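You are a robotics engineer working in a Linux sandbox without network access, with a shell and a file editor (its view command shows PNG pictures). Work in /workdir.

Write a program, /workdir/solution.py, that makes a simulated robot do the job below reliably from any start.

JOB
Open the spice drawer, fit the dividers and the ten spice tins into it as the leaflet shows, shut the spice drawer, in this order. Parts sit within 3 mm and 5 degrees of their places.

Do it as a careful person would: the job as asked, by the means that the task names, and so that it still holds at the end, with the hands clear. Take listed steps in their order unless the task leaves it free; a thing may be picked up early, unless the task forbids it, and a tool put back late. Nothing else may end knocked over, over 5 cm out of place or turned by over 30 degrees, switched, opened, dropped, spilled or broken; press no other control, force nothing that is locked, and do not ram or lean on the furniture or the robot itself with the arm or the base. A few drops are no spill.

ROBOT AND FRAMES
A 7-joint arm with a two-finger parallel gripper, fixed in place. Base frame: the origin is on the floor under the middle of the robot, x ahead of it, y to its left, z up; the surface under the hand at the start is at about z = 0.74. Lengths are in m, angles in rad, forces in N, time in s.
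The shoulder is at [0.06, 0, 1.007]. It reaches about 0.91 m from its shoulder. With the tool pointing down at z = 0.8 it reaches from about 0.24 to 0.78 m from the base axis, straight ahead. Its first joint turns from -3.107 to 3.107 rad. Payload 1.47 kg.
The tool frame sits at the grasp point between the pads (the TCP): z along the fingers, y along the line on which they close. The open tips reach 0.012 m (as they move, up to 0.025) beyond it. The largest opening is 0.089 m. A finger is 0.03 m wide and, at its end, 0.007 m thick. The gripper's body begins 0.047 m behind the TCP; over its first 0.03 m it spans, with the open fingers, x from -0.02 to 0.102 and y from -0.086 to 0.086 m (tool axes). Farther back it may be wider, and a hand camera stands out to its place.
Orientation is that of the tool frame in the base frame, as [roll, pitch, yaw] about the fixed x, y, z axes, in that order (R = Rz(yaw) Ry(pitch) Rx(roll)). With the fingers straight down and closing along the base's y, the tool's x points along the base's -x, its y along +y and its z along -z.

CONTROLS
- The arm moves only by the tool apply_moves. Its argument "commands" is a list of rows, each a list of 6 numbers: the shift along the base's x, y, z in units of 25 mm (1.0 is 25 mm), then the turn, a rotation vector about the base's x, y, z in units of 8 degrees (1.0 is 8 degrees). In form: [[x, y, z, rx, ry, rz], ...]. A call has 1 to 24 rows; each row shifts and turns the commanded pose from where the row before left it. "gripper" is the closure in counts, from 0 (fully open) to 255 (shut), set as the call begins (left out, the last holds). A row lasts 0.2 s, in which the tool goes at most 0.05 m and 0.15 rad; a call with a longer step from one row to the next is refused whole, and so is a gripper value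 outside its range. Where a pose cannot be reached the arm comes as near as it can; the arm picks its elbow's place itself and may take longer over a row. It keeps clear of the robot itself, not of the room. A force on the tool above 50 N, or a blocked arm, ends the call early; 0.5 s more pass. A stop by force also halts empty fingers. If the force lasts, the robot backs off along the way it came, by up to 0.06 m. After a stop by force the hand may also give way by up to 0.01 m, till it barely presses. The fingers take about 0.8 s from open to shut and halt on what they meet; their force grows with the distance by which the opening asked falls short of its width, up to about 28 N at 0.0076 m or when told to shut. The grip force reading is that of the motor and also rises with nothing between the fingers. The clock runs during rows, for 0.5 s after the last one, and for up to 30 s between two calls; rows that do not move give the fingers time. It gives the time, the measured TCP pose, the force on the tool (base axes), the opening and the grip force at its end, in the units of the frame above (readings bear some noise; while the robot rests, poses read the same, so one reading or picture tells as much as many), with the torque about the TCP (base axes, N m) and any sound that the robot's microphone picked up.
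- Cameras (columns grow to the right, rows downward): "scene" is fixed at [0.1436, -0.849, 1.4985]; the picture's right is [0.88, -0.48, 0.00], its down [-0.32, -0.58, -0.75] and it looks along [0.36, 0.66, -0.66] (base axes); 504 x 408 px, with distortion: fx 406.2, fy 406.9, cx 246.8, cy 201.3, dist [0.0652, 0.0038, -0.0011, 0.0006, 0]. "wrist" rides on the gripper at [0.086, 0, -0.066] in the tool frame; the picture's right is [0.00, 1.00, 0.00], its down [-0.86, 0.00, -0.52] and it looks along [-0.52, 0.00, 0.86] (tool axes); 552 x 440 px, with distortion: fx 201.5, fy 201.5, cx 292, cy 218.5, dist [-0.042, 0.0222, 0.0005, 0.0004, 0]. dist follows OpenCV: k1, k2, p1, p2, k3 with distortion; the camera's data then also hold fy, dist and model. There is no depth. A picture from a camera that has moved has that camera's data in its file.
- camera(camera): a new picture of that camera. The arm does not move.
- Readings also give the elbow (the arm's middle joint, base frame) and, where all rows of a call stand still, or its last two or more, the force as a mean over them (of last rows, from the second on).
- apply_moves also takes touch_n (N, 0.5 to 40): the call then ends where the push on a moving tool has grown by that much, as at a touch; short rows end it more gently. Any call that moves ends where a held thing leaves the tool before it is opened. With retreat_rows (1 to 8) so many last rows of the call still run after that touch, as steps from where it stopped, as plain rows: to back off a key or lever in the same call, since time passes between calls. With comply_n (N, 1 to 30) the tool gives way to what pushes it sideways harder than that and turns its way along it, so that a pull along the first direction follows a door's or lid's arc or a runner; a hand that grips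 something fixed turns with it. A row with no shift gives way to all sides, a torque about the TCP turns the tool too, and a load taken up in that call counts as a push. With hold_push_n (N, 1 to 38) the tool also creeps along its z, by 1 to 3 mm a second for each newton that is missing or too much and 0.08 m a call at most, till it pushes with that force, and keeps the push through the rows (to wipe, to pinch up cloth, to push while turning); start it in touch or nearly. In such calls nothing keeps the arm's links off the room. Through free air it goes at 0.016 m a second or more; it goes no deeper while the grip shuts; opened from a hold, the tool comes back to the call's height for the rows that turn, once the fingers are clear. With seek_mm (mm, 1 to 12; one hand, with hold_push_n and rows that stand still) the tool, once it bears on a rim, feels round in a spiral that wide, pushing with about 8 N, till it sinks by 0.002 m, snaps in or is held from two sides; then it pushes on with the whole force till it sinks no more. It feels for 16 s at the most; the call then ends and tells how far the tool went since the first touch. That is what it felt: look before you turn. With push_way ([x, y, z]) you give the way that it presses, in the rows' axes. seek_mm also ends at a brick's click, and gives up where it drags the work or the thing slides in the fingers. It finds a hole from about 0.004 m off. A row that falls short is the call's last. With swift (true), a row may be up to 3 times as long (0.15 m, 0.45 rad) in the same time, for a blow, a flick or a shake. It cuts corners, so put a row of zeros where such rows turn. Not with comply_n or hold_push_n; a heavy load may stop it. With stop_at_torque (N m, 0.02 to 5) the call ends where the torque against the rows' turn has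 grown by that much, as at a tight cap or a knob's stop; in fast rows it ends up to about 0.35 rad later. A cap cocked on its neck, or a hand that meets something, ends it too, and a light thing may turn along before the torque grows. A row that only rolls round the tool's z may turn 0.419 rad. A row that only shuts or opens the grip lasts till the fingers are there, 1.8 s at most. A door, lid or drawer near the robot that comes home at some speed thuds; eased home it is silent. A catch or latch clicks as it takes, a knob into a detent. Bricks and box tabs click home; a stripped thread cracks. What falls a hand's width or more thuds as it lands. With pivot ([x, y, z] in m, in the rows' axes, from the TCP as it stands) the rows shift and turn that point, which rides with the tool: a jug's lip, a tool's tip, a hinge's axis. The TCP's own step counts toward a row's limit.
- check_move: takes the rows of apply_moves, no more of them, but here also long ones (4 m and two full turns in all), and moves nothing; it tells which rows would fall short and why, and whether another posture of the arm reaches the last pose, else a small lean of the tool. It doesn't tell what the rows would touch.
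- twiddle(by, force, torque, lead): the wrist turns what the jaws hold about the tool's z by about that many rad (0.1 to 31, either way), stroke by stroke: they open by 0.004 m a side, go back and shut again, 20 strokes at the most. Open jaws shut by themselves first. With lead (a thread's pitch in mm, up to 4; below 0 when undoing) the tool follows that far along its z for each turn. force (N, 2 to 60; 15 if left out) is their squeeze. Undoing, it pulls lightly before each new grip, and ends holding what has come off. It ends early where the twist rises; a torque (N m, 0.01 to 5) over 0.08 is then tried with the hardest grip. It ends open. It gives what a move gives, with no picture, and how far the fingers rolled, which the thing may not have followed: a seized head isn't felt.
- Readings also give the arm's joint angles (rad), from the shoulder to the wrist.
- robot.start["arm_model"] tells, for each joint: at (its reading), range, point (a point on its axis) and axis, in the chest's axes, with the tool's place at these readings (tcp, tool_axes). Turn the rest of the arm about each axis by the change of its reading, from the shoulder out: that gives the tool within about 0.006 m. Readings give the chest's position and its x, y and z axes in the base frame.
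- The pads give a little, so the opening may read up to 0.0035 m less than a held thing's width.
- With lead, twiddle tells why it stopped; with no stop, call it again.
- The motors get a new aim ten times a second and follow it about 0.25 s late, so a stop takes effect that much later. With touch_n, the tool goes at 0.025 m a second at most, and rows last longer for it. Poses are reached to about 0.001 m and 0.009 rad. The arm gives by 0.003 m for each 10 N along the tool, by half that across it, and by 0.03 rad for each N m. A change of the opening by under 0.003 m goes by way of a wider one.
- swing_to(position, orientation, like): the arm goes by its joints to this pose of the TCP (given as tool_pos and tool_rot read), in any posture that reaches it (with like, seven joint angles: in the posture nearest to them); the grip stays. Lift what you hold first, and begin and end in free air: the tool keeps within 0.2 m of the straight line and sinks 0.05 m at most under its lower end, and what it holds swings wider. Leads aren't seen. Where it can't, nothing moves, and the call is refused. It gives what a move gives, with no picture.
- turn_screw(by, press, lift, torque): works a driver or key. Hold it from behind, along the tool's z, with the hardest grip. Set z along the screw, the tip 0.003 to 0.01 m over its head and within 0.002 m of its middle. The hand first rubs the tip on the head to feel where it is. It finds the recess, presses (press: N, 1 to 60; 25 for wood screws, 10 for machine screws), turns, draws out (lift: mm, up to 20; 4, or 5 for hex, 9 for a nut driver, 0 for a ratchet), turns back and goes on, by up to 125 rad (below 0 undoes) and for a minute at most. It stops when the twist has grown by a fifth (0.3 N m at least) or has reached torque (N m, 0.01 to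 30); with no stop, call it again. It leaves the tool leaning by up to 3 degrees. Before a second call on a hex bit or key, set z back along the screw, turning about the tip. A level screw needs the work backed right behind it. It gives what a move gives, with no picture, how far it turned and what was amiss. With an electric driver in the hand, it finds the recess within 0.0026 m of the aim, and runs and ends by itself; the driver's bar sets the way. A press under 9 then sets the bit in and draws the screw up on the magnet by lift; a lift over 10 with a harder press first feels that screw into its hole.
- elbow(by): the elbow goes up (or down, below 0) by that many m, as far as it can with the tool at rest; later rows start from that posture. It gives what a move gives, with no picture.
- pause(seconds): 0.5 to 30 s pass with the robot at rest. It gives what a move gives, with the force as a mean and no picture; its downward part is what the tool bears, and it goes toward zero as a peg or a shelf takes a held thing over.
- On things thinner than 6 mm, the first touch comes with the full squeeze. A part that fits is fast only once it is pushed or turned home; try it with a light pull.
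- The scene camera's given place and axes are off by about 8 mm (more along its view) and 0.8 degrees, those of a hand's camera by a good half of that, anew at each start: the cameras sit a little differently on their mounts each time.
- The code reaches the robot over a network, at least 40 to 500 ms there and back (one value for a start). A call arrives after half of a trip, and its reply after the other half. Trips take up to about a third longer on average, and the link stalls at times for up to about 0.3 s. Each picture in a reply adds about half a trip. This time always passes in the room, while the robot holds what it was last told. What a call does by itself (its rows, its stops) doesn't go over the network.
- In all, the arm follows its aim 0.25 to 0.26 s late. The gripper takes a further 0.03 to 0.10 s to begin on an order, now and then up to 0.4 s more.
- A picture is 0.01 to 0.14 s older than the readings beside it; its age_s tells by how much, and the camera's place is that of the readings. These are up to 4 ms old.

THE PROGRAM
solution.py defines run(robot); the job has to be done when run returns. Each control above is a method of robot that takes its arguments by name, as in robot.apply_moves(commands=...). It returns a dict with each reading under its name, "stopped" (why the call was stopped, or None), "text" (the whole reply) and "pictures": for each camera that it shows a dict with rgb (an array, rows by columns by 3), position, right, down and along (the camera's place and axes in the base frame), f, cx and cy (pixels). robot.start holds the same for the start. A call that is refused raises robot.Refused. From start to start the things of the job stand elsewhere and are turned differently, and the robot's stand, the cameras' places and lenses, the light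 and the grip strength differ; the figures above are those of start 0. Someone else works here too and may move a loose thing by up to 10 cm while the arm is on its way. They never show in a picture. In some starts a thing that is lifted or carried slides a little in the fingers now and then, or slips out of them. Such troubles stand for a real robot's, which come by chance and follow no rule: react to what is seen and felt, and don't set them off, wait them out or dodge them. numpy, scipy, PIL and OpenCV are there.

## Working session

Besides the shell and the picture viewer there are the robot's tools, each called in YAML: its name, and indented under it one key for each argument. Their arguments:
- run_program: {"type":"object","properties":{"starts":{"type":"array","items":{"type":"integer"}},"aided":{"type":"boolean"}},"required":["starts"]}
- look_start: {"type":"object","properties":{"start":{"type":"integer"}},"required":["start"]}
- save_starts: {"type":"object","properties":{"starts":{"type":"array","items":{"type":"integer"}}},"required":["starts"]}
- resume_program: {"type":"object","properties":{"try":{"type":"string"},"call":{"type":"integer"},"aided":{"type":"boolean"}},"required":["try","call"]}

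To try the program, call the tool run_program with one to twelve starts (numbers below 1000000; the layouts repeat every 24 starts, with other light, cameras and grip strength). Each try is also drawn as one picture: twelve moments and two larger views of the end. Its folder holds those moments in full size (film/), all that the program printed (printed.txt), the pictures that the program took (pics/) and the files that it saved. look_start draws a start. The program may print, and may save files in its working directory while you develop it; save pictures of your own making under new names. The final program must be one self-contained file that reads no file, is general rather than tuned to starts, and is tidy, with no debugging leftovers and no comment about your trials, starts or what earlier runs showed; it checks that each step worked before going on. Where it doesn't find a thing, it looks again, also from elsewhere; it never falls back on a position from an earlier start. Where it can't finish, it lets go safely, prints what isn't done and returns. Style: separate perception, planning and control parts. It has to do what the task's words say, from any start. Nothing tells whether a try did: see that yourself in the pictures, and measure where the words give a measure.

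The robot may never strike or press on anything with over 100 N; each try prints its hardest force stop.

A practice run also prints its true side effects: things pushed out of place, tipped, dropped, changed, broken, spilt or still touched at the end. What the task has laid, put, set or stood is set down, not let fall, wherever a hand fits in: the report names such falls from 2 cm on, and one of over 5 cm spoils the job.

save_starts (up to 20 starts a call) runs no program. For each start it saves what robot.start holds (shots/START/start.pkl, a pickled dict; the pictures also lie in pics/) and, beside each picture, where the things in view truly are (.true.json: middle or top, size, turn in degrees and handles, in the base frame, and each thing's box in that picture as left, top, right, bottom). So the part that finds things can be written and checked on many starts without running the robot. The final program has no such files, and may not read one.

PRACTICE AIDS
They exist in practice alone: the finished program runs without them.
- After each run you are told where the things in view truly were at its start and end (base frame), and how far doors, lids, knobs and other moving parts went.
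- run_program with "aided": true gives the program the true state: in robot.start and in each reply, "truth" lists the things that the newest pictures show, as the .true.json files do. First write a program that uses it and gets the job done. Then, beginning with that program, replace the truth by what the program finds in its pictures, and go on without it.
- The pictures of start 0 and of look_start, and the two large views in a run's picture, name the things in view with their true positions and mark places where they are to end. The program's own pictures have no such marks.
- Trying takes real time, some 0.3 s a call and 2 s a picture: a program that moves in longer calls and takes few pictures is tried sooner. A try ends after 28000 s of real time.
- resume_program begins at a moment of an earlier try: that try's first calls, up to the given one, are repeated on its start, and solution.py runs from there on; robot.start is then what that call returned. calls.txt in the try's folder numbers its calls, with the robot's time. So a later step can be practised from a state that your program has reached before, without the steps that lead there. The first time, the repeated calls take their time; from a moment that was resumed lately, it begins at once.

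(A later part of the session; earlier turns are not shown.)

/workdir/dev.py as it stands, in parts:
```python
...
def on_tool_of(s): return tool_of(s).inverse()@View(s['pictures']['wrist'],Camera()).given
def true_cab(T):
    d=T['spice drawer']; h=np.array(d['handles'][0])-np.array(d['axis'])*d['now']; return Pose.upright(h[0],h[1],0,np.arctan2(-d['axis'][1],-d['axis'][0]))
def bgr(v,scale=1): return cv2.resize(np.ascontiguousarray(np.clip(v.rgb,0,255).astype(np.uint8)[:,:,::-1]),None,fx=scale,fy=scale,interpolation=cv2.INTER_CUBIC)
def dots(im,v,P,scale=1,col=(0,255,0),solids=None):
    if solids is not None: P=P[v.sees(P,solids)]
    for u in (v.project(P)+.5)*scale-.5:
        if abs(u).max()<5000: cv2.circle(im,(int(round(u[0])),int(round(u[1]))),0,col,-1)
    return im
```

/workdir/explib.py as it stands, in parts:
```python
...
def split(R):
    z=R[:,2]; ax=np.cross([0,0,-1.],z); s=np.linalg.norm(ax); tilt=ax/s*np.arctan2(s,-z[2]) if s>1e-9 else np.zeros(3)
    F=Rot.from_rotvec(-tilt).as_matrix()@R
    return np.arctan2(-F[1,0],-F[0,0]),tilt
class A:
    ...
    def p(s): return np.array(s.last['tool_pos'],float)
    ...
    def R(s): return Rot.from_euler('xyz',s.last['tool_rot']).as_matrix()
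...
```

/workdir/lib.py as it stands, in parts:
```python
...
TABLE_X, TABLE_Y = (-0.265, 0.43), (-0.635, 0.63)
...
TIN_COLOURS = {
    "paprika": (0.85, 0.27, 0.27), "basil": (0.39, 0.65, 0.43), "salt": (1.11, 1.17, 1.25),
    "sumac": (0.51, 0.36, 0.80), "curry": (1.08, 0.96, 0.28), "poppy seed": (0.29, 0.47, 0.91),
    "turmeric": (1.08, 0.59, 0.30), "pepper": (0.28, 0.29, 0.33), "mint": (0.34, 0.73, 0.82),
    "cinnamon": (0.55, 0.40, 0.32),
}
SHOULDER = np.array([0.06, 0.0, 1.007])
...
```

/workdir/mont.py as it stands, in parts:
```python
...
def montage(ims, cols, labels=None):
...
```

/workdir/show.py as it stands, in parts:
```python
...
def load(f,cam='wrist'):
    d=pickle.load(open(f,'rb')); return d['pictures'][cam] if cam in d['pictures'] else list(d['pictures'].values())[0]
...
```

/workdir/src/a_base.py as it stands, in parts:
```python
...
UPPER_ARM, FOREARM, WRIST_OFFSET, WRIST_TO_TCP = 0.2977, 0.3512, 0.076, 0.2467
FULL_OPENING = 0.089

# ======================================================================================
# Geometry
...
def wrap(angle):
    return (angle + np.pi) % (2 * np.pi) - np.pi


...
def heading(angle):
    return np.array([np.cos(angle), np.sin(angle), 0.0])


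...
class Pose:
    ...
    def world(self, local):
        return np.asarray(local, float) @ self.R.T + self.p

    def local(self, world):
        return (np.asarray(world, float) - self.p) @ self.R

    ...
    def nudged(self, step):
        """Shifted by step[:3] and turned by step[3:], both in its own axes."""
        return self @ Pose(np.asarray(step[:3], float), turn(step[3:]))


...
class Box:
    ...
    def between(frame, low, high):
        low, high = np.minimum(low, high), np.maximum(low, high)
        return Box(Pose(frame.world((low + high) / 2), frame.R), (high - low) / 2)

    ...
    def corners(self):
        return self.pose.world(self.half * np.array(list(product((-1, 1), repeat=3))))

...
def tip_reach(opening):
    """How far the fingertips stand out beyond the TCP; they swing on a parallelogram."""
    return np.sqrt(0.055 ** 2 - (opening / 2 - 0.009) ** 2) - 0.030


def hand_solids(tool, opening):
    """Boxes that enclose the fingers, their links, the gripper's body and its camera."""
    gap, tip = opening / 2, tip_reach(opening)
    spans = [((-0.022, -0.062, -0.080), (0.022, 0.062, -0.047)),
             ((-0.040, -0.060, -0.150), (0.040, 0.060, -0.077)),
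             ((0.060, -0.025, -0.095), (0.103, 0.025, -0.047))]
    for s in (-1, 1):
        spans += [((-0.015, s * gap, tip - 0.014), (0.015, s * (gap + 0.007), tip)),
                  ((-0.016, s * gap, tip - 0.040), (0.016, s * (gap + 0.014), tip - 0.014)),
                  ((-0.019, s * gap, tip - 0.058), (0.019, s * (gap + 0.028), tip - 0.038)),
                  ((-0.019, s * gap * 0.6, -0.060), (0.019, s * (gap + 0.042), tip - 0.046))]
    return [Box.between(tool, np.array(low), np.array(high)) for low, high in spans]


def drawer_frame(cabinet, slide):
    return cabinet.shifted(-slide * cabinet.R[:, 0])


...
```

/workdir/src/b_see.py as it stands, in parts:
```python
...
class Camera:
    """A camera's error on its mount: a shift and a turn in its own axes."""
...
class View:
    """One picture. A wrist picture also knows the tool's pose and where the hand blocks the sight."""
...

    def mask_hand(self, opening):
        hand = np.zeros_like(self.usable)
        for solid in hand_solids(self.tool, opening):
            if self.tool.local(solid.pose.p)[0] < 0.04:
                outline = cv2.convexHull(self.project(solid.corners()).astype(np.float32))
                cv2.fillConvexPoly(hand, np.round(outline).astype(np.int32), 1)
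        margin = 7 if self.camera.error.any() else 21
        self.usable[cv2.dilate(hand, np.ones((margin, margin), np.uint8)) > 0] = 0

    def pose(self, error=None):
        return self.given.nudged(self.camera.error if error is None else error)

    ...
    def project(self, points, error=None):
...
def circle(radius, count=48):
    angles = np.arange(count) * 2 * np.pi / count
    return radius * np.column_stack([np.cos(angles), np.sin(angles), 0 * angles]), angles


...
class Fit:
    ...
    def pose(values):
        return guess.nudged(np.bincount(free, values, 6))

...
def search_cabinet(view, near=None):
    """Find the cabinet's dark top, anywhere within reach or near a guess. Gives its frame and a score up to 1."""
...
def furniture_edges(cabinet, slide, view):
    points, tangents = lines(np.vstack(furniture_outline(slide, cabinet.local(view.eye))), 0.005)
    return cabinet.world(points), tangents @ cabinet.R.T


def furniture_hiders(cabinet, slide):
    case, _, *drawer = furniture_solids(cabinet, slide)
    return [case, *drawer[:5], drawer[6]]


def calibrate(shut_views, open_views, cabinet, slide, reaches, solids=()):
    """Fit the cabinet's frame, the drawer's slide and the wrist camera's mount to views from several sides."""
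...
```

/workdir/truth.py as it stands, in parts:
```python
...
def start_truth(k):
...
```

```bash
cd /workdir; cat dev.py truth.py explib.py show.py mont.py; cat solution.py
```

```text
import pickle, json, time, glob
from lib import *
from truth import start_truth
from mont import montage
np.set_printoptions(suppress=True,precision=2,linewidth=200)
def tool_of(r): return Pose(np.array(r['tool_pos']),Rotation.from_euler('xyz',r['tool_rot']).as_matrix())
def on_tool_of(s): return tool_of(s).inverse()@View(s['pictures']['wrist'],Camera()).given
def true_cab(T):
    d=T['spice drawer']; h=np.array(d['handles'][0])-np.array(d['axis'])*d['now']; return Pose.upright(h[0],h[1],0,np.arctan2(-d['axis'][1],-d['axis'][0]))
def bgr(v,scale=1): return cv2.resize(np.ascontiguousarray(np.clip(v.rgb,0,255).astype(np.uint8)[:,:,::-1]),None,fx=scale,fy=scale,interpolation=cv2.INTER_CUBIC)
def dots(im,v,P,scale=1,col=(0,255,0),solids=None):
    if solids is not None: P=P[v.sees(P,solids)]
    for u in (v.project(P)+.5)*scale-.5:
        if abs(u).max()<5000: cv2.circle(im,(int(round(u[0])),int(round(u[1]))),0,col,-1)
    return im
import json, numpy as np
def start_truth(k):
    T={}; shorts=[]
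    for c in ['scene','wrist']:
        for t in json.load(open(f'/workdir/shots/{k}/pics/000_{c}.true.json'))['things']:
            if t['name']=='short divider':
                if not any(np.allclose(t['centre'],s['centre']) for s in shorts): shorts.append(t)
            else: T.setdefault(t['name'],t)
    T['shorts']=shorts
    return T
import numpy as np, pickle, os
from scipy.spatial.transform import Rotation as Rot
def Rz(a): return Rot.from_euler('z',a).as_matrix()
def Ry(a): return Rot.from_euler('y',a).as_matrix()
DOWN=np.diag([-1.,1,-1])
wrap=lambda a:(a+np.pi)%(2*np.pi)-np.pi
def az(p): return np.arctan2(p[1],p[0]-0.06)
def down(yaw=0,lean=0,way=0):
    return Rz(way)@Ry(-lean)@Rz(yaw-way)@DOWN
def split(R):
    z=R[:,2]; ax=np.cross([0,0,-1.],z); s=np.linalg.norm(ax); tilt=ax/s*np.arctan2(s,-z[2]) if s>1e-9 else np.zeros(3)
    F=Rot.from_rotvec(-tilt).as_matrix()@R
    return np.arctan2(-F[1,0],-F[0,0]),tilt
class A:
    def __init__(s,robot):
        s.r=robot; s.last=robot.start
    @property
    def p(s): return np.array(s.last['tool_pos'],float)
    @property
    def R(s): return Rot.from_euler('xyz',s.last['tool_rot']).as_matrix()
    def rows(s,p,R,v=0.04,w=0.13):
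        p=np.array(p,float); p0=s.p; y0,t0=split(s.R); y1,t1=split(R)
        q7=s.last['joint angles'][6]
        tw0=q7+wrap(az(p0)-y0-np.pi-q7); tw1=wrap(az(p)-y1-np.pi)
        dy=wrap(az(p)-az(p0))-(tw1-tw0)
        n=int(max(1,np.ceil(np.linalg.norm(p-p0)/v),np.ceil((abs(dy)+np.linalg.norm(t1-t0))/w)))
        Rs=[Rot.from_rotvec(t0+(t1-t0)*i/n).as_matrix()@down(y0+dy*i/n) for i in range(n+1)]
        return [[float(x) for x in np.r_[(p-p0)/n/0.025,Rot.from_matrix(Rs[i+1]@Rs[i].T).as_rotvec()/np.radians(8)]] for i in range(n)]
    def go(s,p,R=None,v=0.04,w=0.13,show=True,**k):
        R=s.goal if R is None else R; s.goal=R
        rows=s.rows(p,R,v,w)
        for i in range(0,len(rows),24):
            s.last=s.r.apply_moves(commands=rows[i:i+24],**k)
            if s.last['stopped']: break
        e=s.p-p; er=Rot.from_matrix(s.R@R.T).as_rotvec()
        if show: print('go',np.round(p,4),'err',np.round(e*1e3,1),np.round(np.degrees(er),2),(s.last['stopped'] or '')[:40],'F',s.last['wrist_force'],'w',s.last['width'],'q',np.round(s.last['joint angles'],2)[[0,2,4,6]])
        return s.last
    def grip(s,g,n=1):
        s.last=s.r.apply_moves(commands=[[0]*6]*n,gripper=g); print('grip',g,s.last['width'],s.last['gripper_force'],s.last['tool_pos'],s.last['wrist_force']); return s.last
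    def pic(s,name,cam='wrist'):
        r=s.r.camera(camera=cam)
        d=dict(r); d['last']={k:v for k,v in s.last.items() if k!='pictures'}
        pickle.dump(d,open(f'{name}.pkl','wb')); return r
def exact(a,p,R=None,n=1,**k):
    a.go(p,R,**k)
    for i in range(n): a.go(p,R)
np.set_printoptions(suppress=True,linewidth=200)
import sys,pickle,cv2,numpy as np
from mont import montage
def load(f,cam='wrist'):
    d=pickle.load(open(f,'rb')); return d['pictures'][cam] if cam in d['pictures'] else list(d['pictures'].values())[0]
if __name__=='__main__':
    out,dirn,scale,cols,rot=sys.argv[1],sys.argv[2],float(sys.argv[3]),int(sys.argv[4]),int(sys.argv[5]); names=sys.argv[6:]
    ims=[]
    for n in names:
        im=load(f'{dirn}/{n}.pkl')['rgb'][:,:,::-1]
        if rot: im=im[:380][::-1,::-1]
        ims.append(cv2.resize(np.ascontiguousarray(im),None,fx=scale,fy=scale,interpolation=cv2.INTER_CUBIC))
    cv2.imwrite(out,montage(ims,cols,names))
import cv2, numpy as np
def montage(ims, cols, labels=None):
    h=max(i.shape[0] for i in ims); w=max(i.shape[1] for i in ims)
    rows=(len(ims)+cols-1)//cols
    out=np.zeros((rows*h,cols*w,3),np.uint8)
    for k,i in enumerate(ims):
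        r,c=divmod(k,cols); out[r*h:r*h+i.shape[0],c*w:c*w+i.shape[1]]=i
        if labels: cv2.putText(out,str(labels[k]),(c*w+4,r*h+18),0,0.6,(0,255,255),2)
    return out
import numpy as np, pickle, os
from scipy.spatial.transform import Rotation as Rot
def Rz(a): return Rot.from_euler('z',a).as_matrix()
def Ry(a): return Rot.from_euler('y',a).as_matrix()
DOWN=np.diag([-1.,1,-1])
wrap=lambda a:(a+np.pi)%(2*np.pi)-np.pi
def az(p): return np.arctan2(p[1],p[0]-0.06)
def down(yaw=0,lean=0,way=0):
    return Rz(way)@Ry(-lean)@Rz(yaw-way)@DOWN
def split(R):
    z=R[:,2]; ax=np.cross([0,0,-1.],z); s=np.linalg.norm(ax); tilt=ax/s*np.arctan2(s,-z[2]) if s>1e-9 else np.zeros(3)
    F=Rot.from_rotvec(-tilt).as_matrix()@R
    return np.arctan2(-F[1,0],-F[0,0]),tilt
class A:
    def __init__(s,robot):
        s.r=robot; s.last=robot.start
    @property
    def p(s): return np.array(s.last['tool_pos'],float)
    @property
    def R(s): return Rot.from_euler('xyz',s.last['tool_rot']).as_matrix()
    def rows(s,p,R,v=0.04,w=0.13):
        p=np.array(p,float); p0=s.p; y0,t0=split(s.R); y1,t1=split(R)
        q7=s.last['joint angles'][6]
        tw0=q7+wrap(az(p0)-y0-np.pi-q7); tw1=wrap(az(p)-y1-np.pi)
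        dy=wrap(az(p)-az(p0))-(tw1-tw0)
        n=int(max(1,np.ceil(np.linalg.norm(p-p0)/v),np.ceil((abs(dy)+np.linalg.norm(t1-t0))/w)))
        Rs=[Rot.from_rotvec(t0+(t1-t0)*i/n).as_matrix()@down(y0+dy*i/n) for i in range(n+1)]
        return [[float(x) for x in np.r_[(p-p0)/n/0.025,Rot.from_matrix(Rs[i+1]@Rs[i].T).as_rotvec()/np.radians(8)]] for i in range(n)]
    def go(s,p,R=None,v=0.04,w=0.13,show=True,**k):
        R=s.goal if R is None else R; s.goal=R
        rows=s.rows(p,R,v,w)
        for i in range(0,len(rows),24):
            s.last=s.r.apply_moves(commands=rows[i:i+24],**k)
            if s.last['stopped']: break
        e=s.p-p; er=Rot.from_matrix(s.R@R.T).as_rotvec()
        if show: print('go',np.round(p,4),'err',np.round(e*1e3,1),np.round(np.degrees(er),2),(s.last['stopped'] or '')[:40],'F',s.last['wrist_force'],'w',s.last['width'],'q',np.round(s.last['joint angles'],2)[[0,2,4,6]])
        return s.last
    def grip(s,g,n=1):
        s.last=s.r.apply_moves(commands=[[0]*6]*n,gripper=g); print('grip',g,s.last['width'],s.last['gripper_force'],s.last['tool_pos'],s.last['wrist_force']); return s.last
    def pic(s,name,cam='wrist'):
        r=s.r.camera(camera=cam)
        d=dict(r); d['last']={k:v for k,v in s.last.items() if k!='pictures'}
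        pickle.dump(d,open(f'{name}.pkl','wb')); return r
def exact(a,p,R=None,n=1,**k):
    a.go(p,R,**k)
    for i in range(n): a.go(p,R)
np.set_printoptions(suppress=True,linewidth=200)
def settle(a,p,R=None,tol=0.0005,n=5,**k):
    a.go(p,R,show=False,**k)
    for i in range(n):
        er=Rot.from_matrix(a.R@a.goal.T).as_rotvec()
        if np.linalg.norm((a.p-p)[:2])<tol and np.linalg.norm(er)<0.005: break
        a.go(p,a.goal if np.linalg.norm(er)>0.004 else a.R,show=False); a.goal=R if R is not None else a.goal
    print('settle',i,np.round((a.p-p)*1e3,1),np.round(np.degrees(Rot.from_matrix(a.R@a.goal.T).as_rotvec()),2),'elbow',a.last['elbow'],np.round(a.last['joint angles'],2))
def cnt(w): return int(round((0.0893-w)/0.000353))
def run(robot):
    a=A(robot)
    T={t['name']:t for t in robot.start['truth']}
    shorts=sorted({tuple(t['centre']) for t in robot.start['truth'] if t['name']=='short divider'},key=lambda c:-np.linalg.norm(np.subtract(c,T['long divider']['centre'])))
    d=T['spice drawer']; h=np.array(d['handles'][0]); ax=-np.array(d['axis']); ax/=np.linalg.norm(ax); yaw=np.arctan2(ax[1],ax[0]); M=Rz(yaw)
    W=lambda x,y,z: np.r_[(h+M@np.array([x,y,0]))[:2],z]
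    def tr(n,near=True):
        L=[t for t in a.last['truth'] if n in t['name']]; L.sort(key=lambda t:np.linalg.norm(a.p-t['centre']))
        if L: t=L[0]; print('   truth',t['name'],t['centre'],t.get('yaw'),t.get('tilt'),t.get('foot_top_z'),'rel',np.round((t['centre']-a.p)*1e3,1),'F',a.last['wrist_force'],'T',a.last['wrist_torque'])
    for n,t in T.items():
        if n.endswith('tin'):
            q=M.T@(np.array(t['centre'])-h)
            if abs(q[1])<0.22 and q[0]>-0.22:
                c=np.array(t['centre'])
                a.go([c[0],c[1],0.87],down(yaw+np.pi),gripper=40)
                settle(a,[c[0],c[1],0.805]); a.grip(255)
                a.go([c[0],c[1],0.94]); a.go(W(0.14,-0.15,0.94)); a.go(W(0.14,-0.15,0.88),v=0.01,touch_n=4); t['centre']=list(a.p-[0,0,0.035]); a.grip(40); a.go(a.p+[0,0,0.08])
    a.go(W(-0.03,0,0.95),down(yaw-np.pi/2),gripper=150)
    g=W(0,0,0.812)
    settle(a,W(0,0,0.86),down(yaw-np.pi/2)); a.go(g,touch_n=4); a.grip(255)
    a.go(g-ax*0.165); a.go(g-ax*0.19,v=0.002,touch_n=4); a.grip(150); a.go(a.p+[0,0,0.1])
    h=h-ax*0.175
    L=T['long divider']; v=np.subtract(L['centre'],shorts[0]); ry=np.arctan2(v[1],v[0])-np.pi/2
    for i,(c,y) in enumerate(zip([L['centre']]+shorts[::-1],[0,-0.0963,-0.0321,0.0321,0.0963])):
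        c=np.array(c); R=down(ry+np.pi)
        a.go([c[0],c[1],0.92],R,gripper=cnt(0.03)); a.pic(f'a{i}')
        settle(a,[c[0],c[1],0.83],R); a.pic(f'b{i}')
        a.go([c[0],c[1],0.797],touch_n=4); settle(a,[c[0],c[1],0.797],R); a.grip(255); a.pic(f'c{i}'); tr('divider'); dz=a.p[2]-0.748
        a.go([c[0],c[1],0.83],v=0.01); a.go([c[0],c[1],0.91]); a.pic(f'd{i}'); tr('divider')
        R=down(yaw+np.pi/2) if i==0 else down(yaw+np.pi)
        a.go(W(0.1245,y,0.91),R); a.pic(f'e{i}'); tr('divider')
        settle(a,W(0.1245,y,0.813+dz),R); a.pic(f'f{i}'); a.pic(f'fs{i}','scene'); tr('divider')
        for z in [0.805,0.797,0.785,0.772,0.759]:
            a.go(W(0.1245,y,z+dz),v=0.002,touch_n=4); tr('divider')
            if a.last['stopped']: break
        a.pic(f'g{i}'); a.grip(cnt(0.02)); a.go(a.p+[0,0,0.1]); a.pic(f'h{i}'); tr('divider')
    names='paprika,basil,salt,sumac,curry,poppy seed,turmeric,pepper,mint,cinnamon'.split(',')
    for i,n in enumerate(names):
        c=np.array(T[n+' tin']['centre']); R=down(az(c)+np.pi); top=c[2]+0.03
        a.go([c[0],c[1],0.97],R,gripper=cnt(0.066)); a.go([c[0],c[1],top+0.07]); a.pic(f'ta{i}')
        settle(a,[c[0],c[1],top+0.01],R); a.pic(f'tb{i}'); a.grip(255); tr(n); dz=a.p[2]-top+0.06
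        a.go([c[0],c[1],0.96]); a.pic(f'tc{i}'); tr(n)
        x=0.1245+(0.03225 if i<5 else -0.03225); y=(2-i%5)*0.0642; R=down(yaw+np.pi)
        a.go(W(x,y,0.96),R); settle(a,W(x,y,0.825+dz),R); a.pic(f'td{i}'); tr(n); settle(a,W(x,y,0.768+dz),R); a.go(W(x,y,0.758+dz),v=0.002,touch_n=3); tr(n)
        a.grip(cnt(0.054)); a.go(a.p+[0,0,0.12]); a.pic(f'te{i}'); tr(n)
    a.go(W(0.1245,0,0.98),down(yaw+np.pi),gripper=0); a.pic('end')
```

View /workdir/start0/pics/000_scene.png

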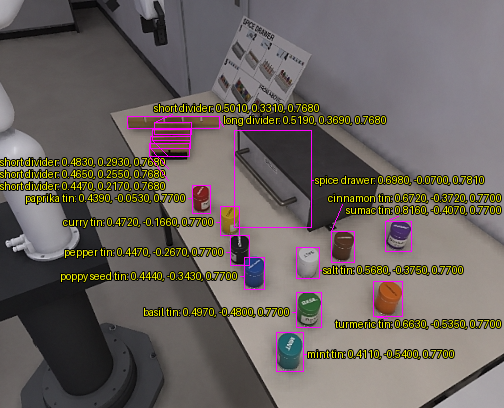

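```bash
cd /workdir; cat > ov.py <<'E'
from dev import *
ims=[];ims2=[]
for k in range(24):
    s=pickle.load(open(f'shots/{k}/start.pkl','rb'))
    T=start_truth(k); cab=true_cab(T)
    im=np.full((330,330,3),255,np.uint8)
    def px(p):
        q=cab.local(np.r_[p[:2],0]); return (int(165-q[1]*240),int(120-q[0]*240))
    def poly(P,c,t=1): cv2.polylines(im,[np.array([px(p) for p in P])],True,c,t)
    poly(cab.world([(TABLE_X[0],TABLE_Y[0],0),(TABLE_X[0],TABLE_Y[1],0),(TABLE_X[1],TABLE_Y[1],0),(TABLE_X[1],TABLE_Y[0],0)]),(150,150,150))
    poly(cab.world([(0.04,-.205,0),(0.04,.205,0),(0.252,.205,0),(0.252,-.205,0)]),(0,0,0),2)
    poly(cab.world([(0.04,-.19,0),(0.04,.19,0),(-.133,.19,0),(-.133,-.19,0)]),(0,0,255),1)
    cv2.circle(im,px(SHOULDER),int(.70*240),(200,200,0),1); cv2.circle(im,px(SHOULDER),4,(200,200,0),-1)
    for n,t in T.items():
        if n=='shorts':
            for d in t: cv2.circle(im,px(d['centre']),2,(0,120,200),-1)
        elif n.endswith('tin'):
            c=np.array(TIN_COLOURS[n[:-4]])[::-1]*190
            cv2.circle(im,px(t['centre']),6,tuple(float(x) for x in c),-1)
        elif n=='long divider':
            a=np.radians(t.get('yaw',t.get('turn',0))); c=np.array(t['centre'])
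            cv2.line(im,px(c-heading(a)*.156),px(c+heading(a)*.156),(0,120,200),2)
    ims.append(im)
cv2.imwrite('pics/layouts.png',montage(ims,6,list(range(24))))
print(T['long divider']); print(T.keys())
E
python ov.py
```

```text
{'name': 'long divider', 'centre': [0.49, 0.321, 0.768], 'size': [0.313, 0.006, 0.04], 'yaw': 4.0, 'tilt': 0, 'foot_top_z': [0.748, 0.788], 'box': [89, 113, 164, 176]}
dict_keys(['spice drawer', 'long divider', 'paprika tin', 'basil tin', 'salt tin', 'sumac tin', 'curry tin', 'poppy seed tin', 'turmeric tin', 'pepper tin', 'mint tin', 'cinnamon tin', 'shorts'])
```

View /workdir/pics/layouts.png

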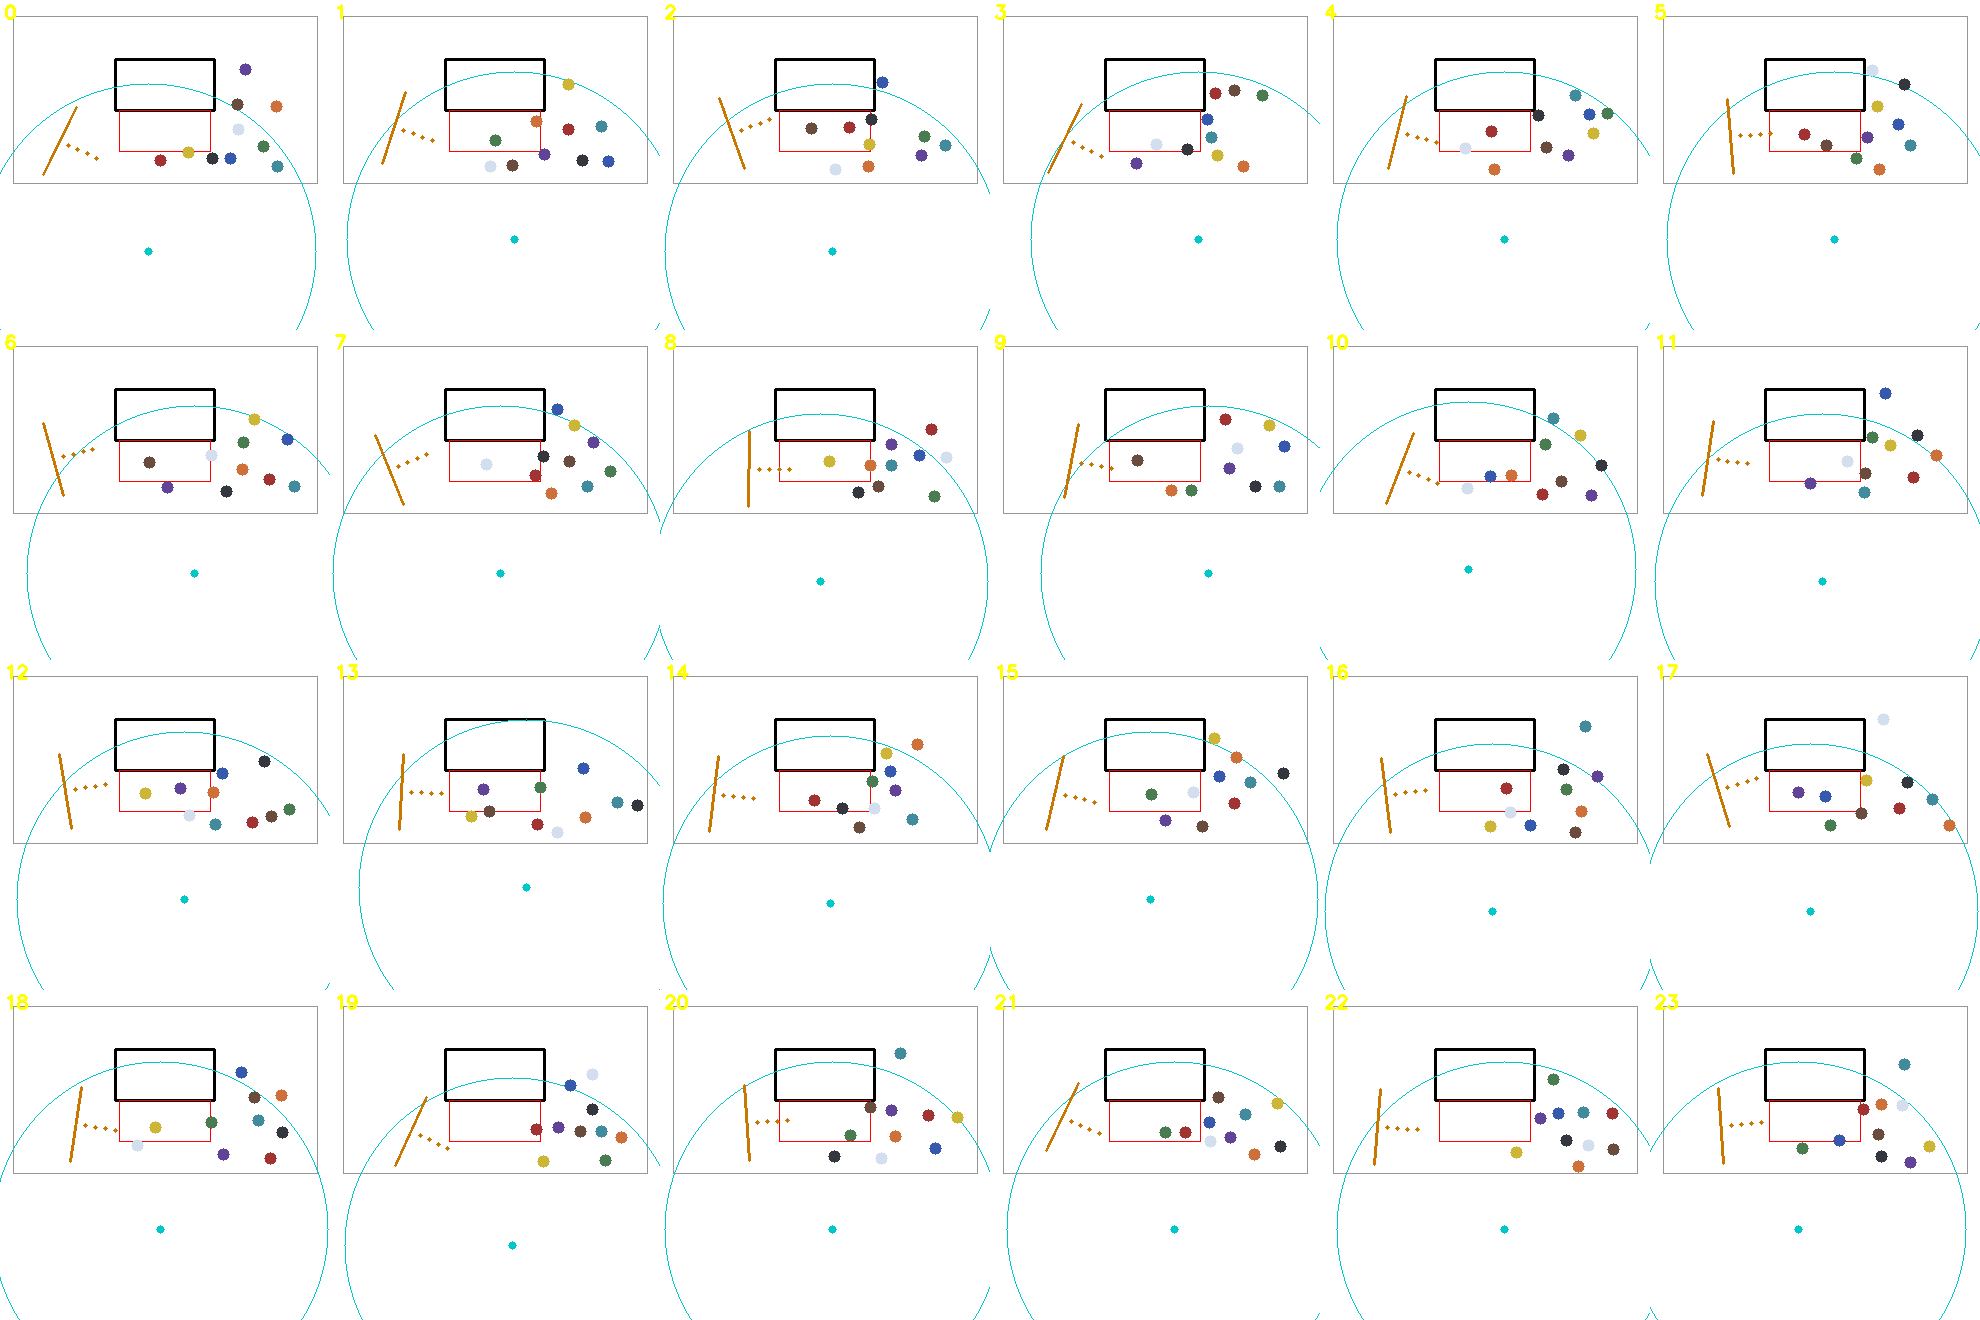

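```bash
cd /workdir; ls runs/003_start0/*.pkl | xargs -n1 basename | tr '\n' ' '; cat > t1.py <<'E'
from dev import *
s=pickle.load(open('shots/0/start.pkl','rb')); ot=on_tool_of(s)
print(ot.p,ot.R)
ims=[]
for n in sorted(glob.glob('runs/003_start0/g*.pkl'),key=lambda f:int(f.split('/g')[1][:-4])):
    d=pickle.load(open(n,'rb')); v=View(d['pictures']['wrist'],Camera(),ot,d['last']['width'])
    im=bgr(v,1.5)[270:]
    cv2.putText(im,str(d['last']['width']),(400,30),0,0.7,(0,0,255),2)
    ims.append(im)
cv2.imwrite('pics/tmp.png',montage(ims,2))
E
python t1.py
```

```text
d0.pkl d1.pkl g0.pkl g100.pkl g150.pkl g200.pkl g230.pkl g255.pkl g50.pkl l0.pkl l1.pkl l2.pkl l3.pkl l4.pkl l5.pkl r0.pkl r1.pkl r2.pkl t0.pkl [ 0.09  0.   -0.07] [[ 0.   -0.86 -0.52]
 [ 1.    0.    0.  ]
 [-0.   -0.52  0.86]]
```

View /workdir/pics/tmp.png

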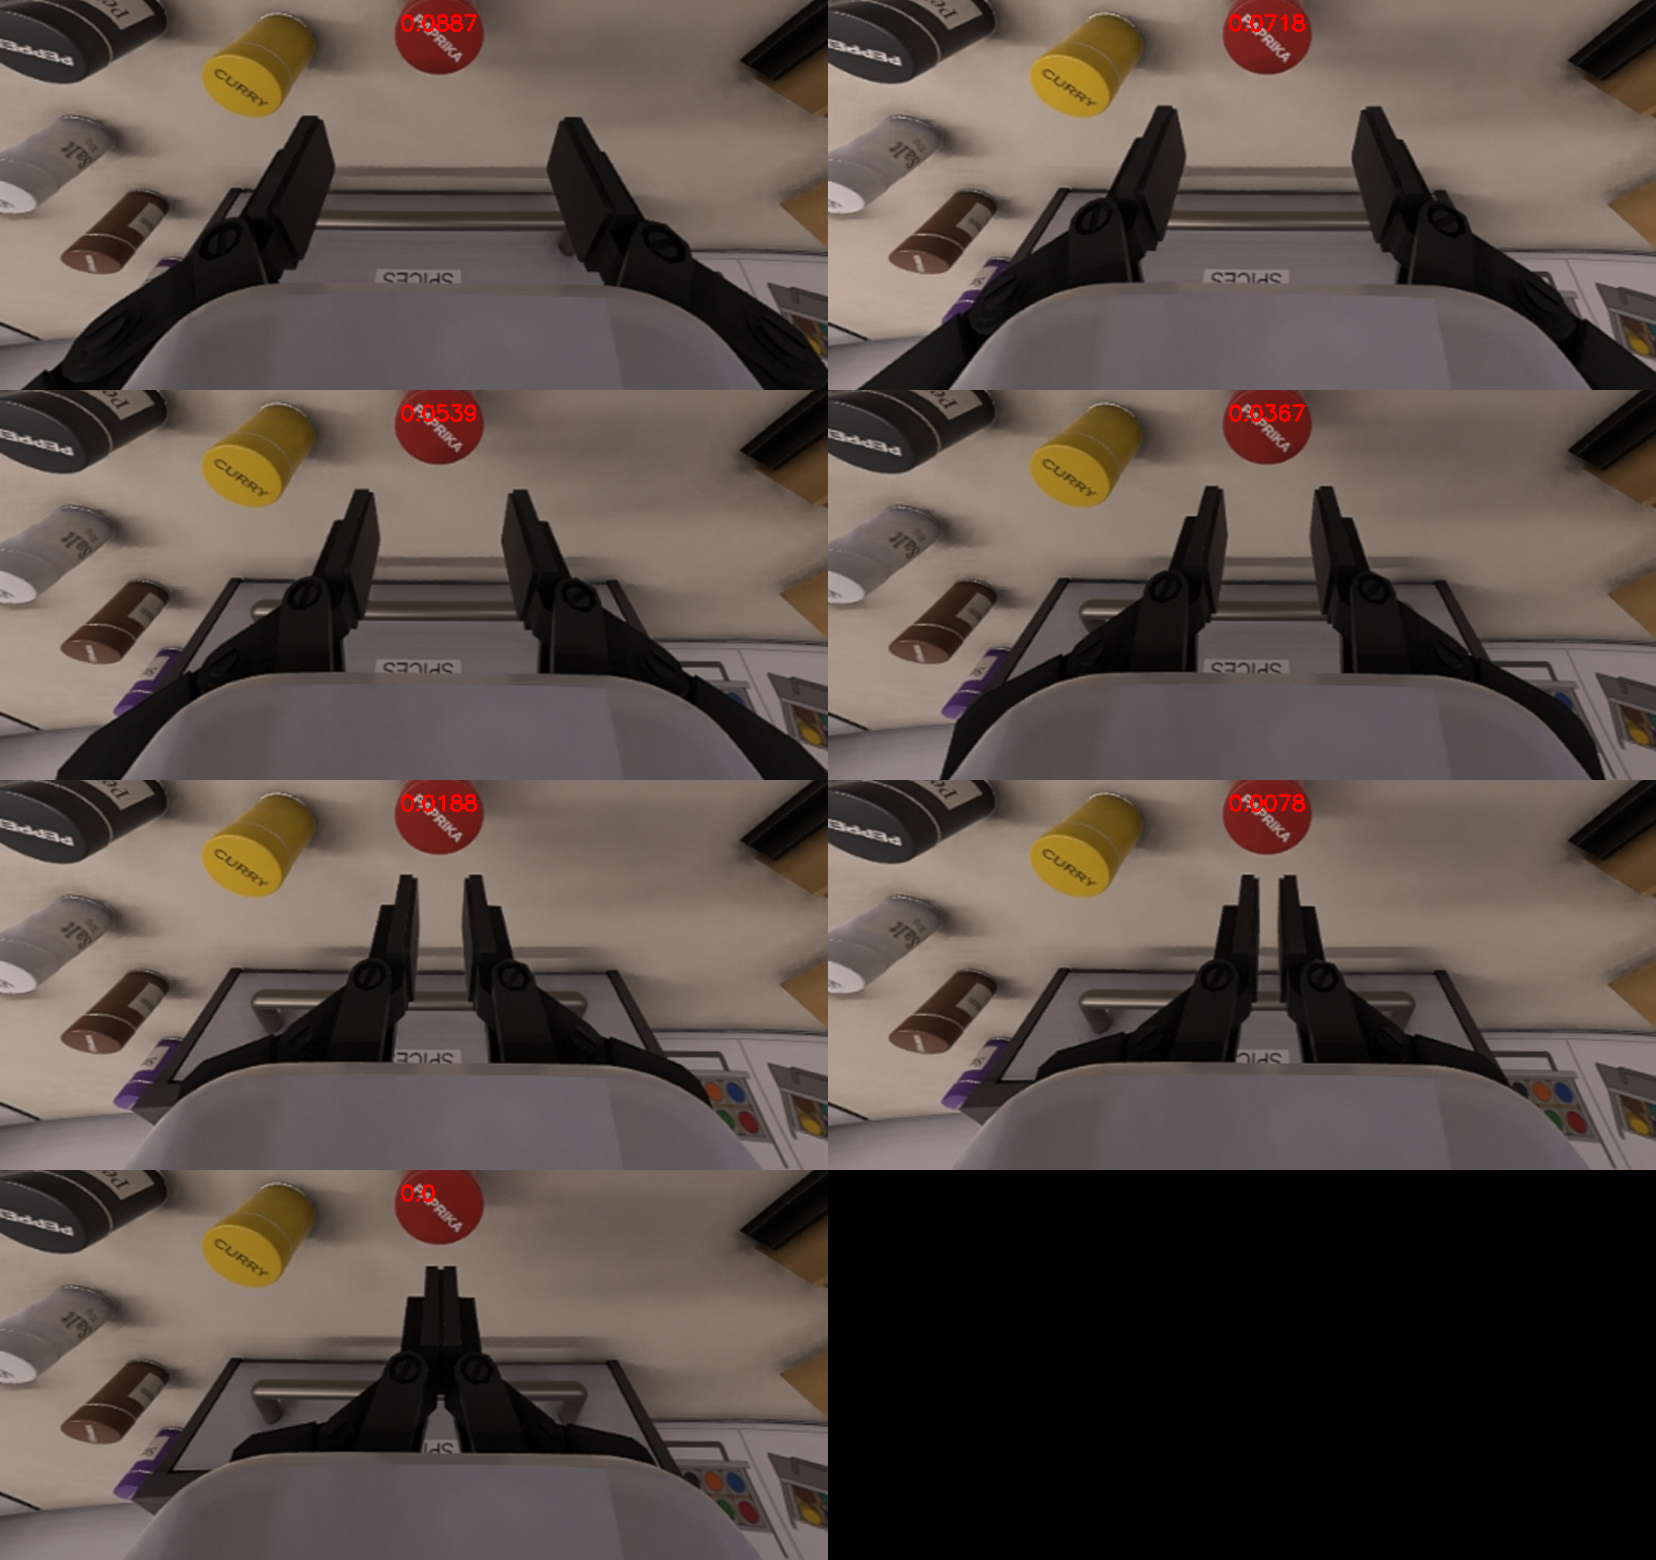

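```bash
cd /workdir; python - <<'E'
import re
s=open('src/b_see.py').read()
old=s[s.index("    def mask_hand(self, opening):"):s.index("    def pose(self, error=None):")]
new='''    def mask_hand(self, opening):
        hand = np.zeros_like(self.usable)
        for solid in finger_solids(self.tool, opening):
            outline = cv2.convexHull(self.project(solid.corners()).astype(np.float32))
            cv2.fillConvexPoly(hand, np.round(outline).astype(np.int32), 1)
        hand[int(self.project(self.tool.world(BODY_RIM))[1]):] = 1
        margin = 7 if self.camera.error.any() else 21
        self.usable[cv2.dilate(hand, np.ones((margin, margin), np.uint8)) > 0] = 0

'''
s=s.replace(old,new); open('src/b_see.py','w').write(s)
s=open('src/a_base.py').read()
old=s[s.index("def hand_solids(tool, opening):"):s.index("def drawer_frame(")]
new='''def finger_solids(tool, opening):
    """Boxes that enclose the pads, the fingers' backs, their joints and their links."""
    gap, tip = opening / 2, tip_reach(opening)
    spans = [((-0.015, gap, tip - 0.014), (0.015, gap + 0.007, tip)),
             ((-0.015, gap, tip - 0.056), (0.015, gap + 0.014, tip - 0.014)),
             ((-0.018, gap + 0.005, tip - 0.056), (0.018, gap + 0.023, tip - 0.038)),
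             ((-0.018, gap * 0.6 + 0.005, -0.060), (0.018, gap + 0.033, tip - 0.050)),
             ((-0.018, gap * 0.6 + 0.005, -0.075), (0.018, gap * 0.6 + 0.060, tip - 0.060))]
    return [Box.between(tool, np.multiply(low, (1, s, 1)), np.multiply(high, (1, s, 1))) for low, high in spans for s in (-1, 1)]


def hand_solids(tool, opening):
    """The fingers, the gripper's body and its camera."""
    spans = [((-0.022, -0.062, -0.080), (0.022, 0.062, -0.047)),
             ((-0.040, -0.060, -0.150), (0.040, 0.060, -0.077)),
             ((0.020, -0.030, -0.095), (0.103, 0.030, -0.047))]
    return finger_solids(tool, opening) + [Box.between(tool, np.array(low), np.array(high)) for low, high in spans]


'''
s=s.replace(old,new).replace("FULL_OPENING = 0.089\n","FULL_OPENING = 0.089\nBODY_RIM = (0.042, 0.0, -0.047)     # where the gripper's body cuts off the wrist camera's sight\n")
open('src/a_base.py','w').write(s)
E
cat src/a_base.py src/b_see.py > lib.py
cat > t2.py <<'E'
from dev import *
s=pickle.load(open('shots/22/start.pkl','rb')); ot=on_tool_of(s); T=start_truth(22); cab=true_cab(T)
def load(run,n,cam):
    d=pickle.load(open(f'runs/{run}/{n}.pkl','rb')); v=View(d['pictures']['wrist'],cam,ot,d['last']['width']); v.d=d; return v
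if __name__=='__main__':
    for n in ['t0','t1','t2','t3','h0','h1','h2']+[f'o{i}' for i in range(12)]:
        v=load('005_start22',n,Camera()); dr=[t for t in v.d['truth'] if t['name']=='spice drawer']
        print(n,cab.local(v.tool.p).round(3),np.degrees(wrap(np.arctan2(-v.tool.R[1,0],-v.tool.R[0,0])-cab.yaw)).round(),v.tool.R[:,2],dr[0]['now'] if dr else None)
    e=pickle.load(open('fit22.pkl','rb')); print(e)
E
python t2.py
```

```text
t0 [-0.17 -0.13  0.87] -90.0 [ 0. -0. -1.] 0.0
t1 [-0.17 -0.13  0.8 ] -90.0 [ 0.   -0.01 -1.  ] 0.0
t2 [-0.17 -0.13  0.8 ] -90.0 [ 0.   -0.01 -1.  ] 0.0
t3 [-0.17 -0.13  0.94] -90.0 [ 0.01  0.   -1.  ] 0.0
h0 [-0.03  0.    0.9 ] -90.0 [ 0.44  0.   -0.9 ] 0.0
h1 [-0.02 -0.    0.84] -90.0 [ 0.43 -0.   -0.9 ] 0.0
h2 [-0.    0.    0.81] -90.0 [ 0.45  0.   -0.9 ] 0.0006
o0 [-0.21 -0.    0.87] -90.0 [ 0.44  0.   -0.9 ] 0.175
o1 [-0.05  0.05  0.93] -6.0 [-0. -0. -1.] 0.175
o2 [-0.05  0.11  0.88] -0.0 [-0.  0. -1.] 0.175
o3 [-0.08 -0.    0.95] -90.0 [ 0.  0. -1.] 0.175
o4 [-0.07 -0.13  0.87] -90.0 [ 0. -0. -1.] 0.175
o5 [-0.06  0.05  0.87] -90.0 [ 0. -0. -1.] 0.175
o6 [-0.1  -0.    0.93] 180.0 [ 0.01 -0.   -1.  ] 0.175
o7 [-0.12  0.1   0.88] -180.0 [ 0. -0. -1.] 0.175
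o8 [-0.12 -0.1   0.88] -180.0 [-0.  0. -1.] 0.175
o9 [-0.06  0.13  0.87] 90.0 [-0. -0. -1.] 0.175
o10 [-0.07 -0.    0.95] 90.0 [-0. -0. -1.] 0.175
o11 [-0.07 -0.    0.79] 90.0 [ 0. -0. -1.] 0.1746
({'pf': np.float64(0.042615699714854495), 'pb': np.float64(0.05778795249351579), 'pw': np.float64(0.18963196046180442), 'pz': np.float64(0.8382146493214667), 'ib': np.float64(0.1860080921642941), 'ob': np.float64(0.19365289839781658), 'iw': np.float64(0.15733328828477258), 'ow': np.float64(0.1671593106537278), 'wz': np.float64(0.8081596211064687), 'cf': np.float64(0.2150932233505442), 'cb': np.float64(0.4269304425544104), 'cw': np.float64(0.2052958573728571), 'cz': 0.854, 'ct': 0.012, 'y0': np.float64(-0.0006696447754443414), 'ty': 0, 'tx': 0, 'wf': 0.064}, array([-0.  ,  0.  ,  0.01,  0.  , -0.  , -0.  ]))
```

```bash
cd /workdir; cat > t3.py <<'E'
from t2 import *
e=pickle.load(open('fit22.pkl','rb'))[1]; print('ref',np.r_[e[:3],-e[3:]]*1e3)
def rep(tag,c,sl,fit,cam): print(tag,'cab err',cab.local(c.p)[:2]*1e3,np.degrees(wrap(c.yaw-cab.yaw)).round(2),'slide',round(sl,4),'sup',round(fit.support,2),fit.count,'cam',cam.error*1e3)
for shut,opn in [(['t3','h0'],[]),(['t3','h0'],['o1','o3','o6','o10']),([],['o3','o6','o10']),([],['o3','o10']),([],[f'o{i}' for i in range(11)]),([],['o3','o4','o6','o9','o10'])]:
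    cam=Camera(); S=[load('005_start22',n,cam) for n in shut]; O=[load('005_start22',n,cam) for n in opn]
    t=time.time()
    g=cab.nudged([0.02,-0.03,0,0,0,0.04]); g,sc=search_cabinet((S+O)[0],g); print('  near',cab.local(g.p)[:2]*1e3,np.degrees(wrap(g.yaw-cab.yaw)).round(2),sc,time.time()-t)
    if sc<0.5: g=cab.nudged([0.003,-0.003,0,0,0,0.01])
    c,sl,fit=calibrate(S,O,g,0.175,(10,7,5,3,2,2)); rep(str(shut+opn),c,sl,fit,cam); print('  ',time.time()-t)
ims=[]
for v in O:
    ims.append(dots(bgr(v,1.5),v,furniture_edges(c,sl,v)[0],1.5,solids=furniture_hiders(c,sl)))
cv2.imwrite('pics/tmp.png',montage(ims[:4],2))
E
python t3.py
```

```text
ref [-0.84  0.19  6.31 -4.7   4.07  4.72]
  near [ -88. -202.] 2.29 0.02588355727493763 0.21729731559753418
['t3', 'h0'] cab err [-1.71  3.29] 0.33 slide 0.175 sup 0.86 313 cam [-4.31 -2.79  4.98 -2.66 10.68  2.7 ]
   0.6786355972290039
  near [ -88. -202.] 2.29 0.02588355727493763 0.22211670875549316
['t3', 'h0', 'o1', 'o3', 'o6', 'o10'] cab err [ 1.   -0.93] -0.06 slide 0.1762 sup 0.91 2310 cam [-0.48  0.05  5.93 -5.36  2.88  4.74]
   2.1339664459228516
  near [-160.01  -50.54] -2.21 0.12915748357772827 0.21424198150634766
['o3', 'o6', 'o10'] cab err [ 0.76 -1.08] -0.1 slide 0.176 sup 0.93 1440 cam [-0.53  0.32  5.92 -4.73  3.    5.6 ]
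   1.3021245002746582
  near [-160.01  -50.54] -2.21 0.12915748357772827 0.2677004337310791
['o3', 'o10'] cab err [ 0.76 -0.71] 0.05 slide 0.176 sup 0.95 972 cam [-0.7   1.18  6.31 -3.74  4.29  2.75]
   0.9657423496246338
  near [ 7.9  -6.18] 0.79 0.27973949909210205 0.2659332752227783
['o0', 'o1', 'o2', 'o3', 'o4', 'o5', 'o6', 'o7', 'o8', 'o9', 'o10'] cab err [ 0.67 -0.54] 0.06 slide 0.1758 sup 0.86 3843 cam [-0.93  0.16  5.99 -4.42  4.43  3.61]
   3.7236857414245605
  near [-160.01  -50.54] -2.21 0.12915748357772827 0.2612895965576172
['o3', 'o4', 'o6', 'o9', 'o10'] cab err [ 0.58 -0.75] 0.14 slide 0.1758 sup 0.89 1872 cam [-0.9   0.26  5.98 -4.79  5.21  2.27]
   1.973752498626709
```

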